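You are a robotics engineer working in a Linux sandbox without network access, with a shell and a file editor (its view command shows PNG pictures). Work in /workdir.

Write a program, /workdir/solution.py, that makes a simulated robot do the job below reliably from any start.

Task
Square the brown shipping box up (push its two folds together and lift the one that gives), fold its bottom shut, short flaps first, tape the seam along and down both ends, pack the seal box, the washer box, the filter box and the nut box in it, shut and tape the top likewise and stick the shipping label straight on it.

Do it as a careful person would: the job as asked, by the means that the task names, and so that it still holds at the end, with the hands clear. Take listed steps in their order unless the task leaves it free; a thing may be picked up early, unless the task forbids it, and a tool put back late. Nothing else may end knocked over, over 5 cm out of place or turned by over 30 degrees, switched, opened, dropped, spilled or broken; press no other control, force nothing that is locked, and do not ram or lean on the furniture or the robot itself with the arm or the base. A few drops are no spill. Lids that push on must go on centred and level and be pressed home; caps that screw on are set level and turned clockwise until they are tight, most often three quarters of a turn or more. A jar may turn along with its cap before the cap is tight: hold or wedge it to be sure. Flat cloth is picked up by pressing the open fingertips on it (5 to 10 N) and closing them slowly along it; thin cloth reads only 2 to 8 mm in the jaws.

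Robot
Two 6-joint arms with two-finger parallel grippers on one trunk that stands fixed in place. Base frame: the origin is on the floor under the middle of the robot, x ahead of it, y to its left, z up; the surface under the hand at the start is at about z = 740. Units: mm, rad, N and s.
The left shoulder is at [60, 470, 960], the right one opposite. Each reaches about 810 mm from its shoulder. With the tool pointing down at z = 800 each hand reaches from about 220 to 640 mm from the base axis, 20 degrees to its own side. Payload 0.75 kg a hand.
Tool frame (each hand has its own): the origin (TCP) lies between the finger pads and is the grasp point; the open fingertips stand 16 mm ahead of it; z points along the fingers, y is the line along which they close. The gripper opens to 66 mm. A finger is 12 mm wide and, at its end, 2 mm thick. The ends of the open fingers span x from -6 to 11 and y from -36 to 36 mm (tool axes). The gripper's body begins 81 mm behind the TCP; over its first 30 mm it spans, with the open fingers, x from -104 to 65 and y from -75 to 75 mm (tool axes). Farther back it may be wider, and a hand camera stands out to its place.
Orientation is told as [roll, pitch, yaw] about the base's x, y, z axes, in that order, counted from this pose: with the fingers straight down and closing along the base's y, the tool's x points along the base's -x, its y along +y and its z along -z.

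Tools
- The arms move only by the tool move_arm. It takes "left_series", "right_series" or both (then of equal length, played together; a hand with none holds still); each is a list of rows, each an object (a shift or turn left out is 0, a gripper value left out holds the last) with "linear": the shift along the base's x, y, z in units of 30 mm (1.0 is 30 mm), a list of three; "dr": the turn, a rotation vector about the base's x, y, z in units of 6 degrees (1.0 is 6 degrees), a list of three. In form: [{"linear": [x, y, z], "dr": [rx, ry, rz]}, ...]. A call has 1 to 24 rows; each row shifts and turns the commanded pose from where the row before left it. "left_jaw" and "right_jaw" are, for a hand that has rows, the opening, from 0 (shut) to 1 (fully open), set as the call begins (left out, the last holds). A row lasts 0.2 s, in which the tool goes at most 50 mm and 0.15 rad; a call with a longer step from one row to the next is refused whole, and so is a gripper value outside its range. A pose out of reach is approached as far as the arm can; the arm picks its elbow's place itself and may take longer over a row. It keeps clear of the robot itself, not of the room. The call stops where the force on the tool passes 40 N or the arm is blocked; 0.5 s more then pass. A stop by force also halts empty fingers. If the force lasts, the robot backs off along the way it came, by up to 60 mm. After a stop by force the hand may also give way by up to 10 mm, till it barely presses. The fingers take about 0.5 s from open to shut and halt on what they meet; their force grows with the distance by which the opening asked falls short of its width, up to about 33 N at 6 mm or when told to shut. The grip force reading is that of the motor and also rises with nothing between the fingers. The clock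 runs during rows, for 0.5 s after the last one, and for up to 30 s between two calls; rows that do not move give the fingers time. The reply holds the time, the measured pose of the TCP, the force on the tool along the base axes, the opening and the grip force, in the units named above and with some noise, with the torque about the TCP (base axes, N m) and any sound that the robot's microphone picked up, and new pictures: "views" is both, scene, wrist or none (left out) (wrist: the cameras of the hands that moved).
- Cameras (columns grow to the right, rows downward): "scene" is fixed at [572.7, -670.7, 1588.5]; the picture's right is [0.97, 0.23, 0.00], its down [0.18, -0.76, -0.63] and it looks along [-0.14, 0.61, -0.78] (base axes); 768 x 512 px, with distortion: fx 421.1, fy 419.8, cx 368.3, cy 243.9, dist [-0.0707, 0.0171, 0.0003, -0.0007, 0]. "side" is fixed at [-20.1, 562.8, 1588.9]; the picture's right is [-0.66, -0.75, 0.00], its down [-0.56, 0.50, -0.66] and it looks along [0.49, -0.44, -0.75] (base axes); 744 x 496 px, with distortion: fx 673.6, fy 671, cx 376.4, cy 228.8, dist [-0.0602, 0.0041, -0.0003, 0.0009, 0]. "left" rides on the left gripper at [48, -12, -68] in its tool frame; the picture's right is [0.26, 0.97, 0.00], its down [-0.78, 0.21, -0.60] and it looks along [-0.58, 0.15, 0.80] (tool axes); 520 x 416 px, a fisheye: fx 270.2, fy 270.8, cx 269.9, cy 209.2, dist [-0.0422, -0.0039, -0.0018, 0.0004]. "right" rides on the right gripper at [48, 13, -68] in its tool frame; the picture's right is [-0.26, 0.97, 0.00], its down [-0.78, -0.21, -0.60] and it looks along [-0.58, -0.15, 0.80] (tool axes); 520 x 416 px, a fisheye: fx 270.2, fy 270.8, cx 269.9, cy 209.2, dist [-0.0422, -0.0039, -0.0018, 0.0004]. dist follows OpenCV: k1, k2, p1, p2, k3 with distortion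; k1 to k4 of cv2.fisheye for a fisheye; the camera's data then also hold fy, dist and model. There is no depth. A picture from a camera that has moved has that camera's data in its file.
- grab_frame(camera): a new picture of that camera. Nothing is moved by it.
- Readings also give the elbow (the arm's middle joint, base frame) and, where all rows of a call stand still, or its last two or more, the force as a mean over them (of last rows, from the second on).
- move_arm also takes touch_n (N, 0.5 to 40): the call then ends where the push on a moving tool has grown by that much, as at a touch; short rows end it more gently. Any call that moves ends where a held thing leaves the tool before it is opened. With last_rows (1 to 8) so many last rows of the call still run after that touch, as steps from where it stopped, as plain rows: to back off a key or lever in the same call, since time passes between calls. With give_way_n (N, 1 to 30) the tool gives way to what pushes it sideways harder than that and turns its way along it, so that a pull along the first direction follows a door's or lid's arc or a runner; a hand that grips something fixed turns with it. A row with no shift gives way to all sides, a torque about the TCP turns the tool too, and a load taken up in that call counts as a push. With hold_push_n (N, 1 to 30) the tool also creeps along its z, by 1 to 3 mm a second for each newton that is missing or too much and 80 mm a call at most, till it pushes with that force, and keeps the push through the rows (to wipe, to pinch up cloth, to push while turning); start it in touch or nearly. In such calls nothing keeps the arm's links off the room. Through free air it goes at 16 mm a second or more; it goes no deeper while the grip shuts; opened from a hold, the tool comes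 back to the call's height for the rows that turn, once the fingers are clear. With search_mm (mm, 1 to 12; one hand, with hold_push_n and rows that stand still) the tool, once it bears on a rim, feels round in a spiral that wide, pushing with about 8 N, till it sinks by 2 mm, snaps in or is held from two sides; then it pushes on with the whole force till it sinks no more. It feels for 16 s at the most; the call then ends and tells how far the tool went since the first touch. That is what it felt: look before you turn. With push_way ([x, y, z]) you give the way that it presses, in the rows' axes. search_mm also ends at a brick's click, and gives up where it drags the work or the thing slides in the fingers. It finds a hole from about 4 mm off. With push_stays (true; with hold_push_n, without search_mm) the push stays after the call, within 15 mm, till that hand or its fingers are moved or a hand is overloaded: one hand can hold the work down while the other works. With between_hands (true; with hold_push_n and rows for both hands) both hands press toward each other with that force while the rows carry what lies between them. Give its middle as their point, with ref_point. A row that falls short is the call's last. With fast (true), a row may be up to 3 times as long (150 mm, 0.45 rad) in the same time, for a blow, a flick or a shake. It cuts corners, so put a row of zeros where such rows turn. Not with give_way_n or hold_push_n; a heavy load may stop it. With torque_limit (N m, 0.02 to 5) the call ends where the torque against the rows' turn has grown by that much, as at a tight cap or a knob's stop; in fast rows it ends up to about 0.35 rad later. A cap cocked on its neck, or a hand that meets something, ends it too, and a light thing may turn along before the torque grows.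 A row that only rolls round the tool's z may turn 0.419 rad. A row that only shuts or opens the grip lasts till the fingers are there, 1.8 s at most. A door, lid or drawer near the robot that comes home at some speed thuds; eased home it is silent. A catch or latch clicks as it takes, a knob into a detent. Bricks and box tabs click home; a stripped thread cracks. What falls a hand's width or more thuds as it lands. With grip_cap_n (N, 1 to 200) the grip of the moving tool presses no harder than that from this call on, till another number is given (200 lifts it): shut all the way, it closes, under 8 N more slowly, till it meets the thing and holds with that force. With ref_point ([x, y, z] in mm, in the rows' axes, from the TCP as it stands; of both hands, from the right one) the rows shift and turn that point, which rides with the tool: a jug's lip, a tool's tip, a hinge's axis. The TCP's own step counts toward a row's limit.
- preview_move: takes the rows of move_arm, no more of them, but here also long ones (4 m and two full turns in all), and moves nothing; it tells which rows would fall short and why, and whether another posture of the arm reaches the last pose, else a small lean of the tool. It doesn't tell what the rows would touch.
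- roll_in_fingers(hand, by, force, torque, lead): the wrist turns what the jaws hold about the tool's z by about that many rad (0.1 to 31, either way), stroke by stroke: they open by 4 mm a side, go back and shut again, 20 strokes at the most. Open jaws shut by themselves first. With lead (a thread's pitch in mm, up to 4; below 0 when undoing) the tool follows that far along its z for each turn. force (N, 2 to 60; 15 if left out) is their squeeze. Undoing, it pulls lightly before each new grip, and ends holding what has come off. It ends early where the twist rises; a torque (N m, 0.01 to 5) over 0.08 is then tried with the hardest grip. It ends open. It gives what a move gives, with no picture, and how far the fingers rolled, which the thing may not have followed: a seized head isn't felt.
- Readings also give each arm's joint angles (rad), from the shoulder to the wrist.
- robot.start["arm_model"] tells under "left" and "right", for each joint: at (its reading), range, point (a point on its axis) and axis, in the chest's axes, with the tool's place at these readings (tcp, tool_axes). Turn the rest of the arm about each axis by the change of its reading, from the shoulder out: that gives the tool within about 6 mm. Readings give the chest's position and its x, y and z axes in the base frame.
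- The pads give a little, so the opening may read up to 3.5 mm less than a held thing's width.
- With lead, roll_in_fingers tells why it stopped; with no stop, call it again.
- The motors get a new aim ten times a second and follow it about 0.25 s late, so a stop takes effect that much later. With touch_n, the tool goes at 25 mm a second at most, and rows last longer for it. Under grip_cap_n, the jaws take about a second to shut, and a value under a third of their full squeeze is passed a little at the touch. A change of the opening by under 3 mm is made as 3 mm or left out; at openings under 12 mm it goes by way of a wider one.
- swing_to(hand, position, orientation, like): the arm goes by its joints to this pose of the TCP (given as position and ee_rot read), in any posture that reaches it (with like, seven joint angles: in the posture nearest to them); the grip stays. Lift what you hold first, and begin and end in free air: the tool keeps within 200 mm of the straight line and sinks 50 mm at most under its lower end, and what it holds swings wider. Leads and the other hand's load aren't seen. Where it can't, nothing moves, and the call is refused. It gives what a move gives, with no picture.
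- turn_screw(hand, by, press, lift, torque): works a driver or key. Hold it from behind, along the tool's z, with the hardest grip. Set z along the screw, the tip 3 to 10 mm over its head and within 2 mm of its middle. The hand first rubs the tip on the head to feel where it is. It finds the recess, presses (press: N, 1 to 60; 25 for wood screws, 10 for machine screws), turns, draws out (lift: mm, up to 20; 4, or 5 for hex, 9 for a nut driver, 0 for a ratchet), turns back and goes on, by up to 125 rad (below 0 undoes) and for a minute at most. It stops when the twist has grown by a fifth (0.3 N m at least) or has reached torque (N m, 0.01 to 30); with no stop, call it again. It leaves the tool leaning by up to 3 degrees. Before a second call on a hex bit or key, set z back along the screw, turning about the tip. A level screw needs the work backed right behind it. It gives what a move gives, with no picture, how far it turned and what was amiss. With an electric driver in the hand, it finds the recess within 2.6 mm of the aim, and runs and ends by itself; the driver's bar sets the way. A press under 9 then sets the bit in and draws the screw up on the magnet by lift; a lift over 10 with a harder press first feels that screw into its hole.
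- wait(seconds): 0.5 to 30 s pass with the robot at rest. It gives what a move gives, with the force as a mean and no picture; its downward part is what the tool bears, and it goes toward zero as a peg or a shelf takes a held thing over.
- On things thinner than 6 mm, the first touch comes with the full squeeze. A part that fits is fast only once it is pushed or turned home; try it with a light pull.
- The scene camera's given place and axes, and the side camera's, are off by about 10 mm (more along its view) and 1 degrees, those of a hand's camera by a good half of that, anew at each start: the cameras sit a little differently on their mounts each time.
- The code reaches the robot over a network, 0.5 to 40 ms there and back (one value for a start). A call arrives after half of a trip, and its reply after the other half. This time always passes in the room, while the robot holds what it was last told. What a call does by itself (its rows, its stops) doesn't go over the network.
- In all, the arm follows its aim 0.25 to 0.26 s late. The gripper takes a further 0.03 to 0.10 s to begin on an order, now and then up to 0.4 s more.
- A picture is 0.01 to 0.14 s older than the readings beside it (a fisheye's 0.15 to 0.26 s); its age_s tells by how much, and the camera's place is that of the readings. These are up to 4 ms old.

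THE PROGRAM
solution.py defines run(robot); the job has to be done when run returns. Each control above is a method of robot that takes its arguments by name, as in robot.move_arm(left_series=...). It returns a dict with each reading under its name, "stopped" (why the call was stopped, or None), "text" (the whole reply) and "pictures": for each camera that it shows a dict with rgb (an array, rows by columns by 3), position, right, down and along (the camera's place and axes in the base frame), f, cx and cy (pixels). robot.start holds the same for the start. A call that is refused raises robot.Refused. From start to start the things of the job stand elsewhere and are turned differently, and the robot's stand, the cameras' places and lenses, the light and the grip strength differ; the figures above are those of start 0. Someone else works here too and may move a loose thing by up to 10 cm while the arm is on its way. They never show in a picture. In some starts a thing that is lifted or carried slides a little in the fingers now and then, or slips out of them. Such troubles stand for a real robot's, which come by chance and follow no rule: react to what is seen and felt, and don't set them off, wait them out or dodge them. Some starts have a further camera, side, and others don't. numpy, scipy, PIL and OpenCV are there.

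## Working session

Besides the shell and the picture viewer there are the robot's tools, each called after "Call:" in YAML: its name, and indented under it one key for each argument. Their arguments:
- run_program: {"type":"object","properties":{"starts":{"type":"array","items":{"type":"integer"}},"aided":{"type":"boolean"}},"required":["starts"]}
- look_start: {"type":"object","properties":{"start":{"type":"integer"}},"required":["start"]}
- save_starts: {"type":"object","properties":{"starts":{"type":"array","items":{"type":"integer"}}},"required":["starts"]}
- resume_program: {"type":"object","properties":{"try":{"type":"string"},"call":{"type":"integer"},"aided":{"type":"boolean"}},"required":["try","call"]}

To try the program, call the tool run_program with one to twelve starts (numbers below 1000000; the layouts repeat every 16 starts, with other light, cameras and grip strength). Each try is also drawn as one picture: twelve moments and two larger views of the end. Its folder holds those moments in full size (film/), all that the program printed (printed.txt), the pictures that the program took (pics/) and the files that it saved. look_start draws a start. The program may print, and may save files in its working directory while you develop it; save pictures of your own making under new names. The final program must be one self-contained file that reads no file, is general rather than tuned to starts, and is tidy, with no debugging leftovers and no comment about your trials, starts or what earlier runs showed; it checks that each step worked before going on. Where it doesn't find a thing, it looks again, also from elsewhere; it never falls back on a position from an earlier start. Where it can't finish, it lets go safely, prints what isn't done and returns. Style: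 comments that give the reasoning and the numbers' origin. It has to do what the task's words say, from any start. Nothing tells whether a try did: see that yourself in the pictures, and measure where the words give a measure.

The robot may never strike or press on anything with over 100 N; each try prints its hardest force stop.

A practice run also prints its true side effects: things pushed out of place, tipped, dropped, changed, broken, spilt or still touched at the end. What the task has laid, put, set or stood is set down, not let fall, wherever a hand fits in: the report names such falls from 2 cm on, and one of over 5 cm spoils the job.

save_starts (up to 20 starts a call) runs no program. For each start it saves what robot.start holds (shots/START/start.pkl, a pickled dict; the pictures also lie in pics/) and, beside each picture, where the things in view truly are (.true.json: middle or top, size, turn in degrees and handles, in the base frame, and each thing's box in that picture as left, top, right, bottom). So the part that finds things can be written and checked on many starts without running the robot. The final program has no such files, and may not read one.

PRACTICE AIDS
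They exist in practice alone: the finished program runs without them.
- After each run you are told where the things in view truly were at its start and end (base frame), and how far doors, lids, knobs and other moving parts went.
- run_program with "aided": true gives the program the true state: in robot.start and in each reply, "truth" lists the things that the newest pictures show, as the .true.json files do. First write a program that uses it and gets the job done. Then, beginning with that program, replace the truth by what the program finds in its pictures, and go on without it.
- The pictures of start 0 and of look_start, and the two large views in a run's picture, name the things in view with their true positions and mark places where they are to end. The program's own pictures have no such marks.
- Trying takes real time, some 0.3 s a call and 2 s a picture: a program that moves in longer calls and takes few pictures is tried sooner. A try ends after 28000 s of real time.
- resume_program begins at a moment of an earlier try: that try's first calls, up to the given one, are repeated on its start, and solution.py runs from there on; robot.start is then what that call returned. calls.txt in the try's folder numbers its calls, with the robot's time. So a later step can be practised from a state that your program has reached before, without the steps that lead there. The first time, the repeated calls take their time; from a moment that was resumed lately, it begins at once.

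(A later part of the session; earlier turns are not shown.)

```bash
cd /workdir; cat runs/106_start220/log.txt | cut -c1-260 | sed -n 1,260p
```

```text
=== survey t1 n1
  see#1 the flat box q0.93 n210 [405 88 740 -19 2] | [402 85 742] y-107.0 t0 c2 
calibration n 8 chi 0.68 [0.6 -0.4 0.3 0.4 -1.8 6.1] [-1.6 -0.1 -0.0 2.4 1.5 -1.9]
  see#7 the tape gun q0.85 n61 [-41 62 -0 0 0 0] | 
=== square_box t30 n28
  see#8 the lying box q0.95 n270 [405 83 740 -18 2] | [] yNone tNone c2 
flat [404.7 83.2 740.0 -17.6 2.1] [472.0 134.0 740.0 -3.0 2.1]
  see#9 the lying box q0.96 n242 [478 133 740 -5 2] | [] yNone tNone c2 
flat [478.2 132.7 740.0 -5.2 1.9] [478.0 134.0 740.0 -3.0 1.9]
  see#10 the lying box left q0.84 n61 [479 133 740 -5 2] | [] yNone tNone c2 
  rest [-116.8 -24.9 3.2]
  see#11 the lying box right q0.89 n71 [483 130 741 -5 2] | [] yNone tNone c2 
  in [-74.8 -257.7 2.3]
  see#12 the lying box q0.70 n78 [490 137 740 -2 49] | [] yNone tNone c49 
  see#13 the lying box q0.89 n84 [490 139 740 -2 48] | [] yNone tNone c49 
deep l e[9 -5 10] F[1 2 8] r e[8 -6 -2] F[-11 -18 7] [] yNone tNone c135 
  see#14 the lying box q0.84 n77 [491 141 740 -1 93] | [488 144 742] y-90.0 t0 c93 
  see#15 the lying box q0.85 n125 [491 140 740 -1 93] | [488 144 742] y-90.0 t0 c93 
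=== stand_up t161 n104
   DIP ('tip_up', 231) left 45 under 985 at [366 326 940]
pinched 2.5
down l e[2 1 -0] F[-1 -1 10] r e[2 2 5] F[3 1 1] [324 -94 866] y-30.0 t90 c83 
  see#16 the box q0.93 n245 [-13 4 -1 1 -0 1 97 2 1 1 2] | [324 -94 866] y-30.0 t90 c83 ft=2
   top [370.7 -34.6 918.8] -31.3
=== fold1 t188 n120
-- fold_short_flaps 
deep l e[14 0 12] F[6 -4 10] r e[-17 13 8] F[-5 2 6] [326 -97 866] y-31.0 t90 c86 lb=148 rb=150
  see#17 the box q0.91 n260 [-1 -3 -1 0 -0 -2 92 94 95 -0 -2] | [324 -97 866] y-32.0 t90 c87 lb=95 rb=96
   top [368.1 -36.5 918.3] -33.0
-- drag_to_spot 
  see#18 the box q0.94 n267 [-2 -1 -0 0 -0 0 92 88 89 -1 -2] | [335 -106 866] y-31.0 t90 c87 lb=89 rb=90
   top [377.9 -44.9 917.8] -31.9
-- fold_near_flap 
near down l e[-1 -3 0] F[-1 -1 4] r e[7 6 20] F[1 1 17] [336 -111 866] y-30.0 t90 c88 bb=-2 fb=90 lb=90 rb=90
  see#19 the box q0.89 n242 [2 -5 -0 0 -0 1 92 88 89 49 -2] | [335 -112 866] y-31.0 t90 c87 fb=51 lb=89 rb=90
   top [377.0 -49.9 917.7] -31.3
-- fold_far_flap 
far down l e[-9 -9 14] F[-2 -4 14] r e[1 2 1] F[-2 -4 0] [344 -104 866] y-31.0 t90 c87 bb=90 fb=51 lb=90 rb=90 bt=4
  see#20 the box q0.92 n210 [3 11 0 0 -0 -0 92 89 88 49 52] | [344 -104 866] y-31.0 t90 c87 bb=52 fb=50 lb=90 rb=90 bt=2
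   top [385.5 -42.5 918.0] -31.4
=== tape1 t299 n202
held l e[4 -6 30] F[-1 -2 24] r e[5 6 5] F[-3 -2 -4] [343 -106 866] y-31.0 t90 c87 bb=90 fb=90 lb=90 rb=90 ft=2
  see#21 the box q0.91 n147 [1 -1 -0 1 -0 -0 93 87 86 80 86] | [343 -106 866] y-31.0 t90 c87 bb=90 fb=90 lb=90 rb=90 ft=2
   top [385.7 -43.7 918.0] -31.4
  see#22 the tape gun q0.76 n62 [0 -0 0 0 0 0] | 
  see#23 the tape gun q0.71 n44 [-0 1 1 0 0 -0] | [410 -265 775] y0.0 t0
  see#24 the grip q0.51 n49 [5 0 -1 0 12 -0] | 
   seen grip [-194.9 33.4 -2.9] delta 40.1 twist -0.3
   grip p [-197.1 35.0 -1.9] delta 38.7 twist 0.3 w 21.8
   tk c[110 -0 -57]     m[125 -3 -62]     t[127 1 -66]       box[-2 1] dl38 w21.8 tilt1 F[10 13 -2] 
   tk c[78 2 -57]       m[108 -4 -61]     t[126 -2 -66]      box[-2 1] dl39 w22.5 tilt7 F[12 10 -2] 
   tk c[76 5 -35]       m[107 -1 -36]     t[126 1 -42]       box[-2 1] dl39 w22.8 tilt8 F[3 -7 -9] rip
   tk c[78 6 -10]       m[107 1 -10]      t[127 7 -16]       box[-2 1] dl38 w22.8 tilt8 F[-1 -11 -10] rip
   tk c[100 6 12]       m[108 9 16]       t[110 13 11]       box[-2 1] dl39 w22.0 tilt1 F[-5 -11 -8] 
   tk c[92 3 18]        m[93 9 16]        t[95 12 11]        box[-2 1] dl39 w21.8 tilt5 F[6 13 3] rip
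   tk c[80 1 -3]        m[90 9 16]        t[92 11 11]        box[-2 1] dl39 w21.8 tilt12 F[3 8 8] 
   tk c[40 -5 -6]       m[52 7 16]        t[56 8 11]         box[-2 1] dl39 w21.8 tilt17 F[3 8 7] rip
   tk c[-10 -7 -6]      m[4 1 15]         t[7 3 11]          box[-2 1] dl39 w21.8 tilt23 F[2 -1 5] rip, rip
   tk c[-50 -7 -11]     m[-35 6 13]       t[-29 2 10]        box[-2 -1] dl41 w22.0 tilt29 F[4 -6 2] rip, rip
   tk c[-95 -9 -16]     m[-80 5 8]        t[-68 2 10]        box[-2 -1] dl40 w22.2 tilt38 F[6 -7 2] rip, rip
   tk c[-125 -10 -15]   m[-113 3 6]       t[-102 -1 11]      box[-1 -2] dl41 w22.2 tilt49 F[7 -8 -0] rip, rip
   tk c[-143 2 2]       m[-143 9 6]       t[-142 4 2]        box[-1 -2] dl41 w21.8 tilt60 F[10 -11 -6] 
   tk c[-115 2 -3]      m[-126 1 -11]     t[-126 -1 -16]     box[-1 -2] dl40 w22.0 tilt58 F[-14 12 -3] 
   tk c[-95 2 1]        m[-114 1 -7]      t[-127 -4 -26]     box[-1 -1] dl41 w23.2 tilt52 F[-15 12 -4] rip
   tk c[-93 3 -22]      m[-114 -1 -30]    t[-128 -5 -49]     box[-1 -1] dl41 w23.2 tilt51 F[-7 2 -2] 
   tk c[-87 4 1]        m[-111 4 -10]     t[-125 -6 -29]     box[-1 -1] dl42 w23.5 tilt51 F[-6 1 -8] rip
   tk c[-85 3 -22]      m[-109 1 -33]     t[-126 -9 -54]     box[0 -1] dl43 w23.8 tilt50 F[-9 3 -2] rip
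   tk c[-82 4 -48]      m[-109 1 -52]     t[-125 -8 -72]     box[0 -1] dl42 w23.8 tilt50 F[-6 0 0] 
   tk c[-150 4 -50]     m[-152 4 -54]     t[-166 10 -69]     box[0 -1] dl38 w23.0 tilt39 F[1 -0 -8] 
   tk c[-155 3 -20]     m[-157 3 -26]     t[-176 9 -39]      box[0 -1] dl38 w23.0 tilt29 F[-2 3 -8] 
   tk c[-150 3 30]      m[-153 1 26]      t[-170 7 15]       box[0 -1] dl38 w23.0 tilt25 F[-1 2 -8] 
   tk c[-140 3 75]      m[-141 4 73]      t[-152 9 65]     S box[0 -1] dl39 w22.2 tilt17 F[0 0 -8] snap
  see#25 the grip q0.55 n26 [7 0 -0 -0 -1 -0] | 
  see#26 the tape gun q0.79 n66 [1 -2 0 0 0 2] | [417 -266 775] y1.0 t0
  see#27 the box q0.88 n255 [-0 5 0 0 -0 2 92 93 85 83 83] | [349 -102 866] y-29.0 t90 c87 bb=90 fb=90 lb=90 rb=90
   top [388.3 -39.2 918.2] -29.2
tape ########### ##### #####
=== turn_over t425 n284
   DIP ('quarter_turn', 56) left 31 under 981 at [294 58 950]
s 0.00 [-0.2 1.4 1.9] [-2.2 1.2 0.9] roll 0 ctr [-2 -77 11] F [-1 12 -3] [-1 -16 -6]
s 0.00 [-2.7 1.8 -1.5] [-1.9 1.5 2.5] roll 0 ctr [-2 -77 10] F [4 10 -4] [4 -5 -9]
s 0.50 [0.6 -0.8 0.9] [-3.8 0.1 1.1] roll 45 ctr [-9 -77 5] F [5 11 -4] [5 -6 -6]
s 0.75 [-1.1 -0.9 -1.0] [1.1 0.3 -1.3] roll 67 ctr [-16 -77 2] F [9 12 -3] [0 -16 4]
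s 1.00 [2.1 0.4 -0.8] [-0.7 0.2 -0.8] roll 90 ctr [-14 -78 -3] F [-3 11 2] [0 -16 4]
s 1.00 [-2.5 -1.0 -2.7] [-0.2 -0.9 -4.2] roll 90 ctr [-14 -76 0] F [-9 10 2] [2 -17 6]
  see#29 the box q0.81 n201 [360 -15 -32 1] | [310 -73 854] y60.0 t93 c87 bb=90 fb=90 lb=90 rb=90
s 0.00 [0.2 2.2 -2.6] [-2.2 1.1 0.8] roll 90 ctr [-11 -80 0] F [-7 11 1] [-0 -16 -6]
s 0.00 [-0.5 1.9 -0.6] [-0.4 1.1 1.7] roll 90 ctr [-14 -80 -1] F [0 10 -5] [3 -6 -9]
s 0.50 [-2.1 1.4 -2.8] [-2.4 -0.8 -0.6] roll 135 ctr [-9 -77 -8] F [-4 9 -2] [0 -17 4]
s 0.75 [1.6 1.6 0.6] [3.2 -0.3 -1.7] roll 157 ctr [-11 -78 -11] F [-5 10 1] [1 -17 4]
s 1.00 [-2.2 0.7 -2.7] [1.1 -0.3 0.0] roll 179 ctr [-5 -77 -14] F [-8 9 3] [-1 -15 5]
s 1.00 [-0.1 -0.2 -1.7] [2.6 -1.2 -1.3] roll -180 ctr [-6 -76 -13] F [-8 9 4] [-1 -16 6]
  see#30 the box q0.91 n204 [376 24 -32 2] | [336 -42 792] y148.0 t90 c87 rb=90
=== pack t497 n323
splayed l e[3 7 1] F[2 0 2] r e[-5 -12 -23] F[-0 1 2] [352 -19 872] y150.0 t126 c87 bb=90 fb=90 lb=90 rb=90 bt=-39
  see#31 the box q0.88 n208 [2 -16 -1 0 -0 3 88 -0 -0 -37 -34] | [334 -58 792] y151.0 t90 c87 fb=90 bt=-37 ft=-38
   top [369.0 9.5 844.6] -29.4
  see#32 the seal box q1.00 n56 [560 418 782 -175] | [556 424 764] y-174.0 t0
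  see#33 the seal box q1.00 n81 [561 419 783 -175] | [556 424 764] y-174.0 t0
   STOP ('pick_item', 67) stopped in row 2 (left hand): the force on the tool passed its limit a {'left': '[6 34 93 -5 39 10]'}
  see#34 the box q0.91 n205 [-0 -0 -0 0 -0 -0 88 -0 -0 -37 -34] | [334 -58 792] y151.0 t90 c87 rb=90 bt=-37 ft=-38
   top [369.0 9.5 844.2] -29.4
area 2680.2
   in box 
  see#36 the washer box q1.00 n52 [568 321 786 179] | [565 327 766] y180.0 t0
  see#37 the washer box q1.00 n79 [569 321 787 179] | [565 327 766] y180.0 t0
holds 49.2 12.7
  see#38 the box q0.92 n130 [-0 0 0 0 0 0 88 0 -0 -36 -37] | [334 -58 792] y151.0 t90 c87 bb=90 bt=-37 ft=-38
   top [368.8 9.7 844.3] -29.2
in l e[1 1 1] F[1 -2 5] r e[-1 -1 -1] F[2 1 0] [334 -58 792] y151.0 t90 c87 bb=90 fb=90 lb=90 rb=90 bt=-37
  see#39 the box q0.91 n207 [0 -0 -0 -0 -0 -0 87 -0 -0 -37 -37] | [334 -58 792] y151.0 t90 c87 rb=90 bt=-37 ft=-38
   top [368.8 9.3 844.0] -29.4
area 974.2
   in box was [-3 37 -77] y1 t0
  see#41 the filter box q1.00 n47 [432 411 780 -178] | [428 415 763] y-177.0 t0
  see#42 the filter box q1.00 n71 [431 411 780 -178] | [428 415 763] y-177.0 t0
holds 44.5 12.8
  see#43 the box q0.92 n131 [0 1 0 0 0 0 88 -0 0 -36 -37] | [334 -58 792] y151.0 t90 c87 bt=-37 ft=-38
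   top [369.3 9.6 844.2] -29.0
in l e[1 -0 0] F[-1 1 2] r e[-1 -2 0] F[1 3 0] [334 -58 792] y151.0 t90 c87 bb=90 fb=90 lb=90 rb=90 ft=-38
  see#44 the box q0.91 n211 [-0 -1 -0 0 -0 -0 88 -0 0 -37 -37] | [334 -58 792] y151.0 t90 c87 rb=90 bt=-37 ft=-38
   top [369.0 9.2 844.0] -29.3
area 1148.4
   in box was [-3 37 -77] y1 t0 fil [-43 -34 -80] y90 t0
  see#46 the nut box q1.00 n62 [438 322 784 -180] | [435 326 765] y-178.0 t0
  see#47 the nut box q1.00 n84 [439 322 785 -179] | [435 326 765] y-178.0 t0
holds 51.0 13.1
  see#48 the box q0.90 n131 [-0 0 0 0 0 0 88 0 0 -36 -37] | [334 -58 792] y151.0 t90 c87 bb=90 rb=90 bt=-37 ft=-38
   top [369.0 9.4 844.3] -29.0
in l e[1 1 -1] F[-0 -1 2] r e[-0 -2 1] F[2 2 0] [334 -58 792] y151.0 t90 c87 bb=90 fb=90 lb=90 rb=90 ft=-38
  see#49 the box q0.89 n209 [-0 -0 -0 0 -0 -0 88 -0 0 -37 -37] | [334 -58 792] y151.0 t90 c87 rb=90 bt=-37 ft=-38
   top [369.0 9.3 844.1] -29.4
area 1307.9
   in box was [-4 38 -77] y1 t0 fil [-44 -34 -80] y90 t0 nut [23 -26 -72] y91 t83
=== fold2 t665 n461
-- drag_to_spot 
  see#51 the box q0.89 n208 [1 2 0 0 -0 0 88 0 0 -36 -35] | [344 -109 792] y149.0 t90 c87 rb=90 bt=-38 ft=-38
   top [381.6 -44.2 844.2] -31.9
-- fold_short_flaps 
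deep l e[19 -4 16] F[7 -5 10] r e[-18 17 5] F[-13 -5 6] [345 -109 792] y149.0 t90 c87 bb=90 lb=90 rb=90 bt=-38 lt=153 rt=139
  see#52 the box q0.93 n223 [-1 2 0 -0 -0 0 87 83 92 -39 -35] | [344 -107 792] y149.0 t90 c87 rb=90 bt=-38 ft=-38 lt=92 rt=84
   top [381.7 -41.6 844.3] -31.5
-- fold_near_flap 
near down l e[-15 -11 0] F[-1 -6 -2] r e[6 8 18] F[-0 -3 19] [323 -115 792] y147.0 t90 c87 bb=90 fb=90 rb=90 bt=-35 ft=90 lt=92 rt=90
  see#53 the box q0.91 n211 [-6 -6 0 0 0 -2 87 85 92 46 -33] | [334 -107 792] y147.0 t90 c87 rb=90 bt=-35 ft=48 lt=92 rt=84
   top [373.4 -43.2 844.3] -33.5
-- fold_far_flap 
far down l e[3 -7 16] F[0 3 16] r e[-2 -2 -4] F[-3 -6 2] [336 -108 792] y150.0 t90 c89 bb=90 fb=90 rb=90 bt=90 ft=47 lt=92 rt=90
  see#54 the box q0.93 n159 [-2 1 0 -0 -0 3 89 88 90 45 52] | [336 -107 792] y150.0 t90 c89 rb=90 bt=51 ft=47 lt=92 rt=88
   top [372.5 -41.7 844.4] -30.6
=== tape2 t788 n554
held l e[5 -7 28] F[-1 -1 22] r e[1 2 4] F[0 2 -1] [336 -107 792] y150.0 t90 c89 bb=90 fb=90 rb=90 bt=90 ft=90 lt=92 rt=90
  see#55 the box q0.91 n139 [0 1 -0 0 0 0 89 90 89 85 84] | [336 -107 792] y150.0 t90 c89 bb=90 fb=90 rb=90 bt=90 ft=90 lt=92 rt=90
   top [373.2 -41.2 844.3] -30.4
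  see#56 the tape gun q0.78 n64 [-0 1 0 0 0 0] | 
  see#57 the tape gun q0.73 n44 [1 0 0 0 0 -0] | [417 -266 775] y1.0 t0
   HEARD stopped in row 5 (right hand): the held thing left the tool; the commanded pose is now the measured one
   STOP ('grasp_gun', 70) stopped in row 5 (right hand): the held thing left the tool; the comma {'right': '[46 9 141 -93 23 -52]'}
  see#58 the tape gun q0.80 n67 [-8 -3 0 0 0 2] | 
  see#59 the tape gun q0.63 n36 [1 1 0 0 0 -0] | [409 -268 775] y3.0 t0
  see#60 the grip q0.53 n48 [7 -0 -0 0 14 0] | 
   seen grip [-197.1 33.7 -4.4] delta 38.1 twist -0.4
   grip p [-200.0 34.9 -1.2] delta 37.7 twist 0.2 w 21.8
   tk c[110 0 -57]      m[127 -5 -61]     t[127 -1 -65]      box[-1 1] dl37 w21.8 tilt1 F[9 11 -5] 
   tk c[78 3 -57]       m[110 -5 -59]     t[126 -2 -64]      box[-1 1] dl38 w22.8 tilt7 F[10 11 -5] rip
   tk c[76 6 -35]       m[108 -1 -40]     t[127 2 -45]     S box[-1 1] dl37 w23.0 tilt8 F[6 1 -10] snap, rip
   tk c[78 7 -10]       m[108 1 -14]      t[125 4 -20]       box[-1 1] dl37 w23.0 tilt7 F[6 1 -8] rip
   tk c[100 7 12]       m[110 8 14]       t[115 11 9]        box[-1 1] dl38 w22.0 tilt2 F[-4 -11 -6] 
   tk c[92 5 18]        m[97 8 16]        t[98 10 11]        box[-1 1] dl38 w21.8 tilt5 F[5 12 -0] 
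   tk c[80 3 -3]        m[94 12 16]       t[93 12 11]        box[-1 1] dl38 w21.8 tilt11 F[3 7 6] rip
   tk c[40 -4 -6]       m[55 7 16]        t[54 9 11]         box[-1 1] dl38 w21.8 tilt16 F[2 7 7] rip, rip
   tk c[-10 -6 -6]      m[9 3 15]         t[12 -0 11]        box[-1 1] dl39 w21.8 tilt23 F[3 -3 5] rip
   tk c[-50 -7 -11]     m[-31 7 13]       t[-25 2 10]        box[-1 1] dl39 w22.0 tilt29 F[4 -6 4] rip
   tk c[-95 -8 -16]     m[-76 4 7]        t[-61 -0 10]       box[-1 1] dl39 w22.5 tilt39 F[5 -6 3] rip, rip
   tk c[-125 -9 -15]    m[-109 1 4]       t[-94 -3 10]       box[-1 1] dl39 w22.5 tilt49 F[6 -7 2] rip, rip
   tk c[-143 2 2]       m[-136 7 5]       t[-135 5 -1]       box[-1 1] dl38 w21.8 tilt59 F[10 -9 -5] 
   tk c[-115 2 -3]      m[-126 -0 -11]    t[-126 -2 -20]     box[-1 0] dl38 w22.0 tilt57 F[-14 12 -6] 
   tk c[-95 3 1]        m[-115 0 -9]      t[-126 -1 -29]     box[-1 0] dl38 w23.0 tilt51 F[-14 11 -6] rip
   tk c[-93 4 -22]      m[-115 0 -26]     t[-126 -2 -46]     box[-1 0] dl38 w23.0 tilt51 F[-5 -1 -0] rip
   tk c[-90 4 -48]      m[-115 1 -52]     t[-126 -0 -72]   S box[-0 1] dl38 w23.0 tilt51 F[-6 -1 -1] snap, rip
   tk c[-150 5 -50]     m[-152 2 -56]     t[-165 1 -73]      box[-0 1] dl38 w23.0 tilt39 F[-1 2 -9] 
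   tk c[-155 5 -20]     m[-157 2 -25]     t[-174 4 -41]      box[-0 1] dl37 w22.8 tilt29 F[-7 10 -5] 
   tk c[-150 5 30]      m[-153 3 26]      t[-171 5 12]     S box[0 0] dl37 w22.8 tilt24 F[-3 3 -8] snap
   tk c[-140 4 75]      m[-144 4 72]      t[-158 7 62]       box[0 0] dl37 w22.2 tilt16 F[-1 0 -8] 
  see#61 the grip q0.49 n20 [7 -0 0 -0 1 -1] | 
  see#62 the tape gun q0.78 n65 [0 -4 0 0 0 -0] | [417 -267 775] y-1.0 t0
  see#63 the box q0.87 n206 [-3 3 0 -0 -0 1 89 93 82 66 83] | [335 -103 792] y151.0 t90 c89 rb=90 bt=90 ft=90 lt=92 rt=90
   top [371.9 -36.7 844.3] -29.8
tape ########### ##### #####
=== stick_label t940 n654
  see#65 the box q0.82 n194 [-1 -2 -0 -0 -0 -0 88 94 80 65 84] | [362 -54 792] y151.0 t90 c89 rb=90 bt=90 ft=90 lt=92 rt=90
   top [398.5 11.2 844.2] -30.0
  see#66 the label q1.00 n88 [445 -405 822 -1] | [450 -400 821] y-90.0 t0
  see#67 the label q1.00 n56 [443 -407 822 0] | [450 -400 821] y-90.0 t0
  see#68 the label held q0.86 n76 [2 -2 0 -10 -2 4 40] | [385 -23 918] y-116.0 t37
askew -2.5
   in box was [-1 38 -77] y1 t0 fil [-42 -35 -80] y89 t0 nut [23 -26 -72] y91 t83 shi [5 -38 74] y93 t37
  see#69 the box q0.83 n190 [0 -2 -0 -0 -0 -0 88 96 82 64 83] | [360 -56 792] y150.0 t90 c89 rb=90 bt=90 ft=90 lt=92 rt=90
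   top [397.8 9.6 844.1] -30.4
  see#70 the label q1.00 n94 [383 -17 845 -28] | [382 -14 846] y-117.0 t2
   in box was [-1 38 -77] y2 t0 fil [-43 -35 -80] y89 t0 nut [22 -26 -72] y92 t83 shi [-1 -30 2] y93 t2
dab 4.2 15.2
dab 3.9 15.5
dab 3.5 15.5
dab 4.0 15.6
dab 3.7 16.1
dab 3.3 14.2
dab 4.2 16.1
dab 3.8 13.9
dab 3.3 15.1
  see#71 the box q0.84 n200 [-0 3 0 -0 -0 0 89 96 82 65 84] | [362 -53 792] y151.0 t90 c89 rb=90 bt=90 ft=90 lt=92 rt=90
   top [399.2 12.3 844.1] -30.1
  see#72 the label q1.00 n94 [385 -14 845 -28] | [384 -12 845] y-117.0 t0
   in box was [-1 38 -77] y1 t0 fil [-44 -35 -80] y89 t0 nut [22 -27 -72] y91 t83 shi [-1 -30 1] y92 t0
=== end t1052 n738
```

```bash
cd /workdir; wc -l src/*; cat src/packing.py
```

```text
      0 src/__pycache__
     55 src/boxwork.py
    183 src/closing.py
    154 src/geo.py
     43 src/goods.py
      7 src/head.txt
    131 src/labelling.py
     37 src/main.py
    206 src/motion.py
    135 src/packing.py
    175 src/seeing.py
     79 src/shapes.py
    258 src/squaring.py
    280 src/taping.py
    136 src/turning.py
    261 src/vision.py
   2140 total
from goods import *

FLOOR = -98.5
# Places in the box: x, y, height of the underside over the floor, azimuth and lean. They leave the ends free, where
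# the short flaps have to dip in, and 16 mm for a finger between the seal and filter boxes, across which the nut box lies.
SLOTS = {'seal': (26, -32, 0, -90, -6), 'washer': (0, 41, 0, 0, 15), 'filter': (-41, -32, 2, -90, 6), 'nut': (3, -28, 36, -90, 0)}
# The hand in the axes of an item, whose origin is the middle of its top.
ITEM_GRIP = tip_pose(vec(0, 0, -13), hand_axes(0, 76), TIP)


def slot_pose(name):
    x, y, lift, azimuth, lean = SLOTS[name]
    _, width, height = ITEMS[name]
    flat = level([x, y, FLOOR + lift + height + 2], azimuth)
    lean *= np.sign(flat.R[:, 0] @ (X + Y))
    return flat @ Pose().turned(turn(X, lean), vec(0, -np.sign(lean) * width / 2, -height))


def pick_pose(item):
    """Of the two ways round and a few leans, the grip that is most upright and well within reach."""
    def cost(pose, lean):
        q, spare = joints_for('left', pose.shifted(60 * Z))
        return abs(lean) + 2 * max(0, 15 - spare) + 3 * abs(q[5])

    options = [(item @ Pose(R=turn(Z, way) @ turn(X, lean)) @ ITEM_GRIP, lean)
               for way in (0, 180) for lean in (0, 5, -5, 10, -10, 15, -15)]
    return min(options, key=lambda option: cost(*option))[0]


def over_flaps(pose):
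    return within_reach('left', Pose([*pose.p[:2], TABLE + 235], pose.R), 5)


def find_item(rig, name):
    """Looks over the order board from several places. What may be the item, but is half hidden by a finger or shows
    poorly, gets a closer look."""
    middle = vec(490, 380, ORDER_BOARD + ITEMS[name][2])
    for x, y, distance, swing in ((0, 0, 380, 18), (-110, 0, 380, -8), (0, -110, 420, 30), (0, 110, 420, 5), (0, 0, 520, 0)):
        target = middle + vec(x, y, 0)
        for far in (distance, 300):
            seen = fit_item(look_at(rig, ['left'], target, far, 86, swing)[0], name, middle, 300, ITEMS[name])
            rig.seen('the %s box' % name, None, seen)
            if seen.quality > 0.7:
                return seen.pose
            target = middle + np.clip(seen.pose.p - middle, [-190, -200, 0], [90, 200, 0])
    raise Trouble('the %s box was not found' % name)


def holds_item(rig, name):
    return abs(rig.width('left') - ITEMS[name][1]) < 7 and rig.reply['left_grip_force'] > 5


def pick_item(rig, name):
    """Returns the hand's pose at the grip."""
    item = find_item(rig, name)
    rig.travel(left=over_flaps(pick_pose(item)))
    for _ in range(3):
        rig.reach(left=pick_pose(item).shifted(60 * Z))
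        seen = fit_item(rig.look('left')[0], name, item.p, 110, ITEMS[name])
        rig.seen('the %s box' % name, None, seen)
        if seen.quality < 0.7:
            break
        moved, item = np.linalg.norm(seen.pose.p - item.p), seen.pose
        if moved < 15:
            grip = pick_pose(item)
            rig.reach(left=grip.shifted(25 * Z), within=1.5)
            rig.reach(left=grip, step=8)
            rig.move(jaws={'left': 0}, rest=4, grip_cap_n=14)
            rig.note('holds', rig.width('left'), rig.reply['left_grip_force'])
            if holds_item(rig, name):
                return grip
            break
    raise Snag('the %s box is not in the fingers' % name)


def set_down(rig, grip):
    rig.move(left=within_reach('left', rig.aim['left'].shifted(50 * Z), 10), step=15)
    rig.travel(left=[over_flaps(rig.aim['left']), over_flaps(grip)])
    rig.reach(left=grip.shifted(55 * Z), step=20)
    rig.reach(left=grip.shifted(10 * Z), step=8, within=2)
    # The last centimetre is not made good from the readings, which would only press the item on the floor.
    rig.move(left=grip, step=5)
    rig.note('in')
    rig.move(jaws={'left': rig.width('left') + 8}, rest=3)
    rig.move(left=[grip @ Pose(-25 * Z), over_flaps(grip @ Pose(-25 * Z))], step=25, grip_cap_n=200)


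def move_item(job, name):
    """An item that cannot be got into its place goes back to where it was, so that it is never let fall."""
    rig, top = job.rig, job.box.top
    grip = pick_item(rig, name)
    try:
        if apart(see_box(job, hands=['right']).top, top)[0] > 12:
            raise Snag('the box has been moved')
        set_down(rig, top @ slot_pose(name) @ ITEM_GRIP)
    except Snag:
        if not holds_item(rig, name):
            raise
        set_down(rig, grip)


def in_box(views, top, name):
    """The area (mm2) of the item's colour that shows through the box's opening, at the height of the item's top."""
    x, y = np.meshgrid(np.arange(-105, 106, 2.0), np.arange(-70, 71, 2.0))
    points = np.stack([x, y, np.full_like(x, slot_pose(name).p[2])], -1)
    areas = []
    for view in views:
        eye = top.inv() @ view.pose.p
        rim = points + (eye - points) * points[..., 2:] / (points[..., 2:] - eye[2])
        through = inside(rim[..., 0] / INNER_L, rim[..., 1] / INNER_W)
        areas.append(4 * (sample(view.coloured(HUES[name]), view.project(top @ points)) * through).sum())
    return max(areas)


def pack_item(job, name):
    rig = job.rig
    for _ in range(4):
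        open_wide(job)
        try:
            move_item(job, name)
        except Snag:
            withdraw(rig, TABLE + 235)
        top = see_box(job).top
        rig.travel(left=vantage('left', top @ slot_pose(name).p, 300, -40, 92))
        area = in_box(rig.look(*HANDS), top, name)
        rig.note('area', area)
        rig.packed(top)
        if area > 400:
            return
    raise Trouble('the %s box could not be packed' % name)


def pack(job):
    for name in ITEMS:
        pack_item(job, name)wc: src/__pycache__: Is a directory
```

```bash
cd /workdir; cat src/goods.py; cat src/motion.py; ls runs/106_start220/looks | tr '\n' ' '; grep -n "" runs/106_start220/calls.txt | sed -n '338,372p' | cut -c1-220
```

```text
from turning import *

# Length, width and height (mm) of the small boxes, and the hue of the coloured half of their faces.
ITEMS = {'seal': (75, 56, 36), 'washer': (80, 50, 40), 'filter': (70, 45, 34), 'nut': (80, 52, 38)}
HUES = {'seal': vec(0.75, -0.9), 'washer': vec(-0.8, 0.7), 'filter': vec(-0.75, -0.45), 'nut': vec(1.2, -0.15)}
# Logarithms of red, green and blue of the top's coloured half, white letters included, over those of its white half.
TINTS = {'seal': vec(0, -0.37, -0.77), 'washer': vec(-0.51, -0.33, -0.09), 'filter': vec(-0.62, -0.26, -0.48),
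         'nut': vec(-0.15, -0.77, -0.8)}
ORDER_BOARD = TABLE + 6
LABEL_HALF, FEEDER = vec(57, 38, 0.2), TABLE + 81


class Sighting:
    """A thing with a level, oblong top, as one picture shows it: the middle of the top, with x along it."""

    def __init__(self, view, paint, half, score, pose, rise):
        body = rigid([((0, 0, -half[2]), 0, half)], pose)
        fit = Fit([view], [paint], body, np.zeros(6), [8, 8, rise, 0, 0, 8], reaches=(10, 6, 4, 3), spacing=4)
        self.pose, self.half = adjusted(pose, fit.x), half
        self.score, self.fit, self.found, self.x = score, fit, fit.found, np.r_[self.pose.p, azimuth_of(self.pose.R[:, 0])]
        # Print, blur and shaded sides leave about two thirds of the match and of the outline.
        self.quality = min(score / 0.6, fit.quality / 0.7, 1)


def fit_item(view, name, centre, reach, size):
    """The item's top is half white and half coloured. Whatever the light, the two halves keep their ratio."""
    def rate(coloured, plain, around):
        ratio = np.log((coloured[..., :3] + 6) / (plain[..., :3] + 6))
        # Blur and glare make the colour paler, by up to a third.
        error = ratio - np.clip(ratio @ tint / (tint @ tint), 0.65, 1.1)[..., None] * tint
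        alike = np.exp(-error.var(-1) / 0.1 ** 2 - error.mean(-1) ** 2 / 0.35 ** 2)
        return alike * ramp(coloured[..., 4], 0, 0.1) * plain[..., 3] * (1 - around[..., 3])

    own, white, tint, half = view.coloured(HUES[name]), view.white(), TINTS[name], vec(*size) / 2
    parts = lambda u, v: inside(u, v) & (v > 0), lambda u, v: inside(u, v) & (v < 0), lambda u, v: border(u, v) & (v < 0)
    score, pose = best_match(view, centre, reach, half[:2], np.dstack([view.image, white, own]), parts, rate, range(0, 360, 10))
    return Sighting(view, np.maximum(own, white), half, score, pose, 3)


def fit_label(view, centre, reach, yaws):
    white = view.white()
    score, pose = best_match(view, centre, reach, LABEL_HALF[:2], white, (inside, border), lambda on, off: on * (1 - off), yaws)
    return Sighting(view, white, LABEL_HALF, score, pose, 1)
from contextlib import suppress
from shapes import *

HANDS = ('left', 'right')
# How far each joint trails its command through friction (rad).
PLAY = vec(0.004, 0.010, 0.010, 0.003, 0.004, 0.003)
# The joints' stiffness (N m/rad), from how far each gives under a known load.
STIFFNESS = vec(80, 175, 220, 35, 150, 10)
TIP = vec(2, 0, 16)
# Where each hand's camera is meant to sit, from the robot's description.
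MOUNT = {hand: Pose([47.6, -12.5 * s, -68.5], Rotation.from_matrix(np.column_stack(
    [[0.255 * s, 0.967, 0], [-0.776, 0.205 * s, -0.596], [-0.577, 0.151 * s, 0.803]])).as_matrix())
    for hand, s in SIDE.items()}


def capped(v, limit):
    return v * min(1.0, limit / (np.linalg.norm(v) + 1e-9))


def tip_pose(point, R, local=(3, 0, 16)):
    return Pose(np.asarray(point, float) - R @ vec(*local), R)


def nudged(hand, pose, q, change):
    """The pose after a small change of the joint angles q."""
    shift = jacobian(hand, q) @ change
    return Pose(pose.p + 1000 * shift[:3], from_rotvec(shift[3:]) @ pose.R)


class Snag(Exception):
    """A move that was stopped by a force or a lost grip, or that did not have its effect."""


class Rig:
    def __init__(self, robot):
        self.robot = robot
        self.reply = robot.start
        self.offsets = {h: np.zeros(6) for h in HANDS}
        self.mount = dict(MOUNT)
        self.slack = (10.0, 3.0)
        self.cast = {h: np.zeros(2) for h in HANDS}
        self.aim = {h: self.pose(h) for h in HANDS}
        self.lead = {h: np.zeros(6) for h in HANDS}
        self.views = []

    def pose(self, hand):
        R = Rotation.from_euler('xyz', self.reply[hand + '_ee_rot']).as_matrix() @ TOOL_DOWN
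        return nudged(hand, Pose(self.reply[hand + '_position'], R), self.joints(hand), self.offsets[hand])

    def force(self, hand):
        return vec(*self.reply[hand + '_force'])

    def width(self, hand):
        return self.reply[hand + '_gripper_width']

    def heard(self, sound):
        return any(line.startswith('heard') and sound in line for line in self.reply['text'].splitlines())

    def joints(self, hand):
        return np.delete(self.reply[hand + '_joint angles'], 2)

    def solve(self, hand, pose):
        return joints_for(hand, pose, np.sign(self.joints(hand)[4]))[0]

    def loaded(self, hand, pose, *loads):
        """What to command for the soft arm to stand at `pose` while it exerts (force, point of the tool) pairs."""
        q = self.solve(hand, pose)
        at, axes, points = forward(hand, q)
        torque = sum(np.cross(axes, at @ point - points) @ force / 1000 for force, point in loads)
        bent = forward(hand, q + torque / STIFFNESS)[0]
        return Pose(pose.p + bent.p - at.p, bent.R)

    def anchor(self, *hands):
        for hand in hands:
            self.aim[hand] = self.pose(hand)

    def _rows(self, hand, path):
        def command(pose, q, lead):
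            return nudged(hand, pose, q, PLAY * lead - self.offsets[hand])

        q, lead = self.solve(hand, self.aim[hand]), self.lead[hand]
        at, rows = command(self.aim[hand], q, lead), []
        for pose in path:
            q_next = self.solve(hand, pose)
            lead, q = np.clip(lead + wrap(q_next - q) / 0.003, -1, 1), q_next
            to = command(pose, q, lead)
            step, spin = to.p - at.p, rotvec(to.R @ at.R.T)
            step *= min(1, 49.5 / (np.linalg.norm(step) + 1e-9))
            spin *= min(1, 0.149 / (np.linalg.norm(spin) + 1e-9))
            rows.append({'linear': (step / 30).tolist(), 'dr': (np.degrees(spin) / 6).tolist()})
            at = Pose(at.p + step, from_rotvec(spin) @ at.R)
        self.aim[hand], self.lead[hand] = path[-1], lead
        return rows

    def play(self, paths, jaws=None, **options):
        """Runs lists of poses, one a row, in calls of 24 rows at most."""
        count = max(len(p) for p in paths.values())
        paths = {h: list(p) + [p[-1]] * (count - len(p)) for h, p in paths.items()}
        for first in range(0, count, 24):
            args = dict(options)
            for hand, path in paths.items():
                args[hand + '_series'] = self._rows(hand, path[first:first + 24])
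                if jaws and hand in jaws:
                    args[hand + '_jaw'] = float(np.clip(jaws[hand] / 66, 0, 1))
            self.reply = self.robot.move_arm(**args)
            if self.reply['stopped']:
                # A stop also ends whatever press the other hand was keeping up.
                self.lead = {h: np.zeros(6) for h in HANDS}
                self.anchor(*HANDS)
                raise Snag(self.reply['stopped'])
            short = [h for h in paths if any(key.startswith(h + ' hand') and 'reach' in key for key in self.reply)]
            self.anchor(*short)

    def move(self, left=None, right=None, step=30.0, jaws=None, rest=0, **options):
        """Straight moves through the given poses (one or a list a hand), both hands in step."""
        ways = {h: ([w] if isinstance(w, Pose) else list(w)) for h, w in zip(HANDS, (left, right)) if w is not None}
        for h in (jaws or {}):
            ways.setdefault(h, [self.aim[h]])
        paths = {h: [] for h in ways}
        at = {h: self.aim[h] for h in ways}
        for k in range(max(len(w) for w in ways.values())):
            to = {h: w[min(k, len(w) - 1)] for h, w in ways.items()}
            n = max(max(np.linalg.norm(to[h].p - at[h].p) / step,
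                        np.linalg.norm(rotvec(to[h].R @ at[h].R.T)) / min(0.12, step / 150)) for h in ways)
            n = max(1, int(np.ceil(n - 1e-6)))
            for h in ways:
                paths[h] += [at[h].towards(to[h], (i + 1) / n) for i in range(n)]
            at = to
        for h in ways:
            paths[h] += [at[h]] * rest
        self.play(paths, jaws, **options)

    def travel(self, left=None, right=None, jaws=None, **options):
        """A move through free air with the joints turning evenly, which keeps the wrists from stretching straight."""
        ways = {h: ([w] if isinstance(w, Pose) else list(w)) for h, w in zip(HANDS, (left, right)) if w is not None}
        paths = {}
        for hand, way in ways.items():
            q = [self.solve(hand, pose) for pose in [self.aim[hand]] + way]
            path = []
            for a, b in zip(q, q[1:]):
                fine = [forward(hand, a + (b - a) * s)[0] for s in np.linspace(0, 1, 9)]
                need = max(max(np.linalg.norm(v.p - u.p) / 42, np.linalg.norm(rotvec(v.R @ u.R.T)) / 0.13)
                           for u, v in zip(fine, fine[1:]))
                n = max(1, int(np.ceil(max(8 * need, np.abs(b - a).max() / 0.2))))
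                path += [forward(hand, a + (b - a) * (i + 1) / n)[0] for i in range(n)]
            paths[hand] = path
        self.play(paths, jaws, **options)

    def rise(self, height, *hands):
        """Straight up, for those of the hands whose fingertips are lower."""
        low = {h: self.aim[h].shifted((height - self.aim[h].p[2]) * Z) for h in hands if self.aim[h].p[2] < height - 5}
        if low:
            with suppress(Snag):
                self.move(**low)

    def reach(self, left=None, right=None, within=2.5, **options):
        """A move through free air, made good from the readings until the hands stand where they should."""
        goals = {h: (w if isinstance(w, Pose) else w[-1]) for h, w in zip(HANDS, (left, right)) if w is not None}
        self.move(left, right, **options)
        for _ in range(3):
            self.anchor(*goals)
            off = {h: g for h, g in goals.items() if np.linalg.norm(self.pose(h).p - g.p) > within
                   or np.linalg.norm(rotvec(self.pose(h).R @ g.R.T)) > within / 100}
            if not off:
                break
            self.move(**off, step=10)
        self.anchor(*goals)
        if any(np.linalg.norm(self.pose(h).p - g.p) > 15 for h, g in goals.items()):
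            raise Snag('a hand does not get to its place')

    def wait(self, seconds):
        self.reply = self.robot.wait(seconds=seconds)

    def look(self, *hands):
        """Pictures from the hands' cameras, once the arms have come to rest."""
        self.wait(0.5)
        views = [View(self.robot.grab_frame(camera=h)['pictures'][h], self.slack, self.cast[h]) for h in hands]
        for hand, view in zip(hands, views):
            view.pose = self.pose(hand) @ self.mount[hand]
        self.views = views
        return views

    def compliance(self, hand, pose, point=TIP):
        """How far (mm) a point of the tool gives for each newton on it."""
        at, axes, points = forward(hand, self.solve(hand, pose))
        J = np.cross(axes, at @ point - points).T
        return J @ (J / STIFFNESS).T / 1000

    def push(self, paths, forces, limit=18.0, gain=0.6, step=8.0, every=2):
        """Leads the fingertips along paths against a load. The expected forces are fed forward, and what the
        tips still lag behind is turned into more force, up to `limit` newtons."""
        trim = {h: np.zeros(3) for h in paths}
        count = len(next(iter(paths.values())))
        for first in range(0, count, every):
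            ways = {}
            for h in paths:
                ways[h] = []
                for pose, force in list(zip(paths[h], forces[h]))[first:first + every]:
                    ways[h].append(self.loaded(h, pose, (capped(force + trim[h], limit), TIP)))
            self.move(**ways, step=step)
            for h in paths:
                k = min(first + every, count) - 1
                lag = paths[h][k] @ TIP - self.pose(h) @ TIP
                # Joint friction takes up about 3 mm, which is no sign of a missing force.
                more = np.linalg.solve(self.compliance(h, paths[h][k]) + np.eye(3), lag)
                trim[h] = capped(forces[h][k] + trim[h] + gain * more, limit) - forces[h][k]
001.pk 002.pk 003.pk 004.pk 005.pk 006.pk 007.pk 008.pk 009.pk 010.pk 011.pk 012.pk 013.pk 014.pk 015.pk 016.pk 017.pk 018.pk 019.pk 020.pk 021.pk 022.pk 023.pk 024.pk 025.pk 026.pk 027.pk 028.pk 029.pk 030.pk 031.pk 032.pk 033.pk 034.pk 035.pk 036.pk 037.pk 038.pk 039.pk 040.pk 041.pk 042.pk 043.pk 044.pk 045.pk 046.pk 047.pk 048.pk 049.pk 050.pk 051.pk 052.pk 053.pk 054.pk 055.pk 056.pk 057.pk 058.pk 059.pk 060.pk 061.pk 062.pk 063.pk 064.pk 065.pk 066.pk 067.pk 068.pk 069.pk 070.pk 071.pk 072.pk 338:338 518.6 s grab_frame
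339:339 520.7 s move_arm
340:340 521.7 s wait
341:341 521.7 s grab_frame
342:342 524.2 s move_arm
343:343 525.7 s move_arm
344:344 526.7 s wait
345:345 526.8 s grab_frame
346:346 528.4 s move_arm
347:347 529.7 s move_arm
348:348 530.7 s move_arm
349:349 531.7 s move_arm
350:350 532.9 s move_arm
351:351 533.8 s move_arm
352:352 535.5 s move_arm
353:353 538.3 s move_arm
354:354 539.3 s wait
355:355 539.4 s grab_frame
356:356 539.4 s grab_frame
357:357 541.5 s move_arm
358:358 542.5 s wait
359:359 542.6 s grab_frame
360:360 542.6 s grab_frame
361:361 545.8 s move_arm
362:362 546.9 s wait
363:363 546.9 s grab_frame
364:364 549.5 s move_arm
365:365 551.0 s move_arm
366:366 551.7 s move_arm
367:367 552.8 s wait
368:368 552.8 s grab_frame
369:369 554.4 s move_arm
370:370 555.1 s move_arm
371:371 555.8 s move_arm
372:372 556.6 s move_arm
```

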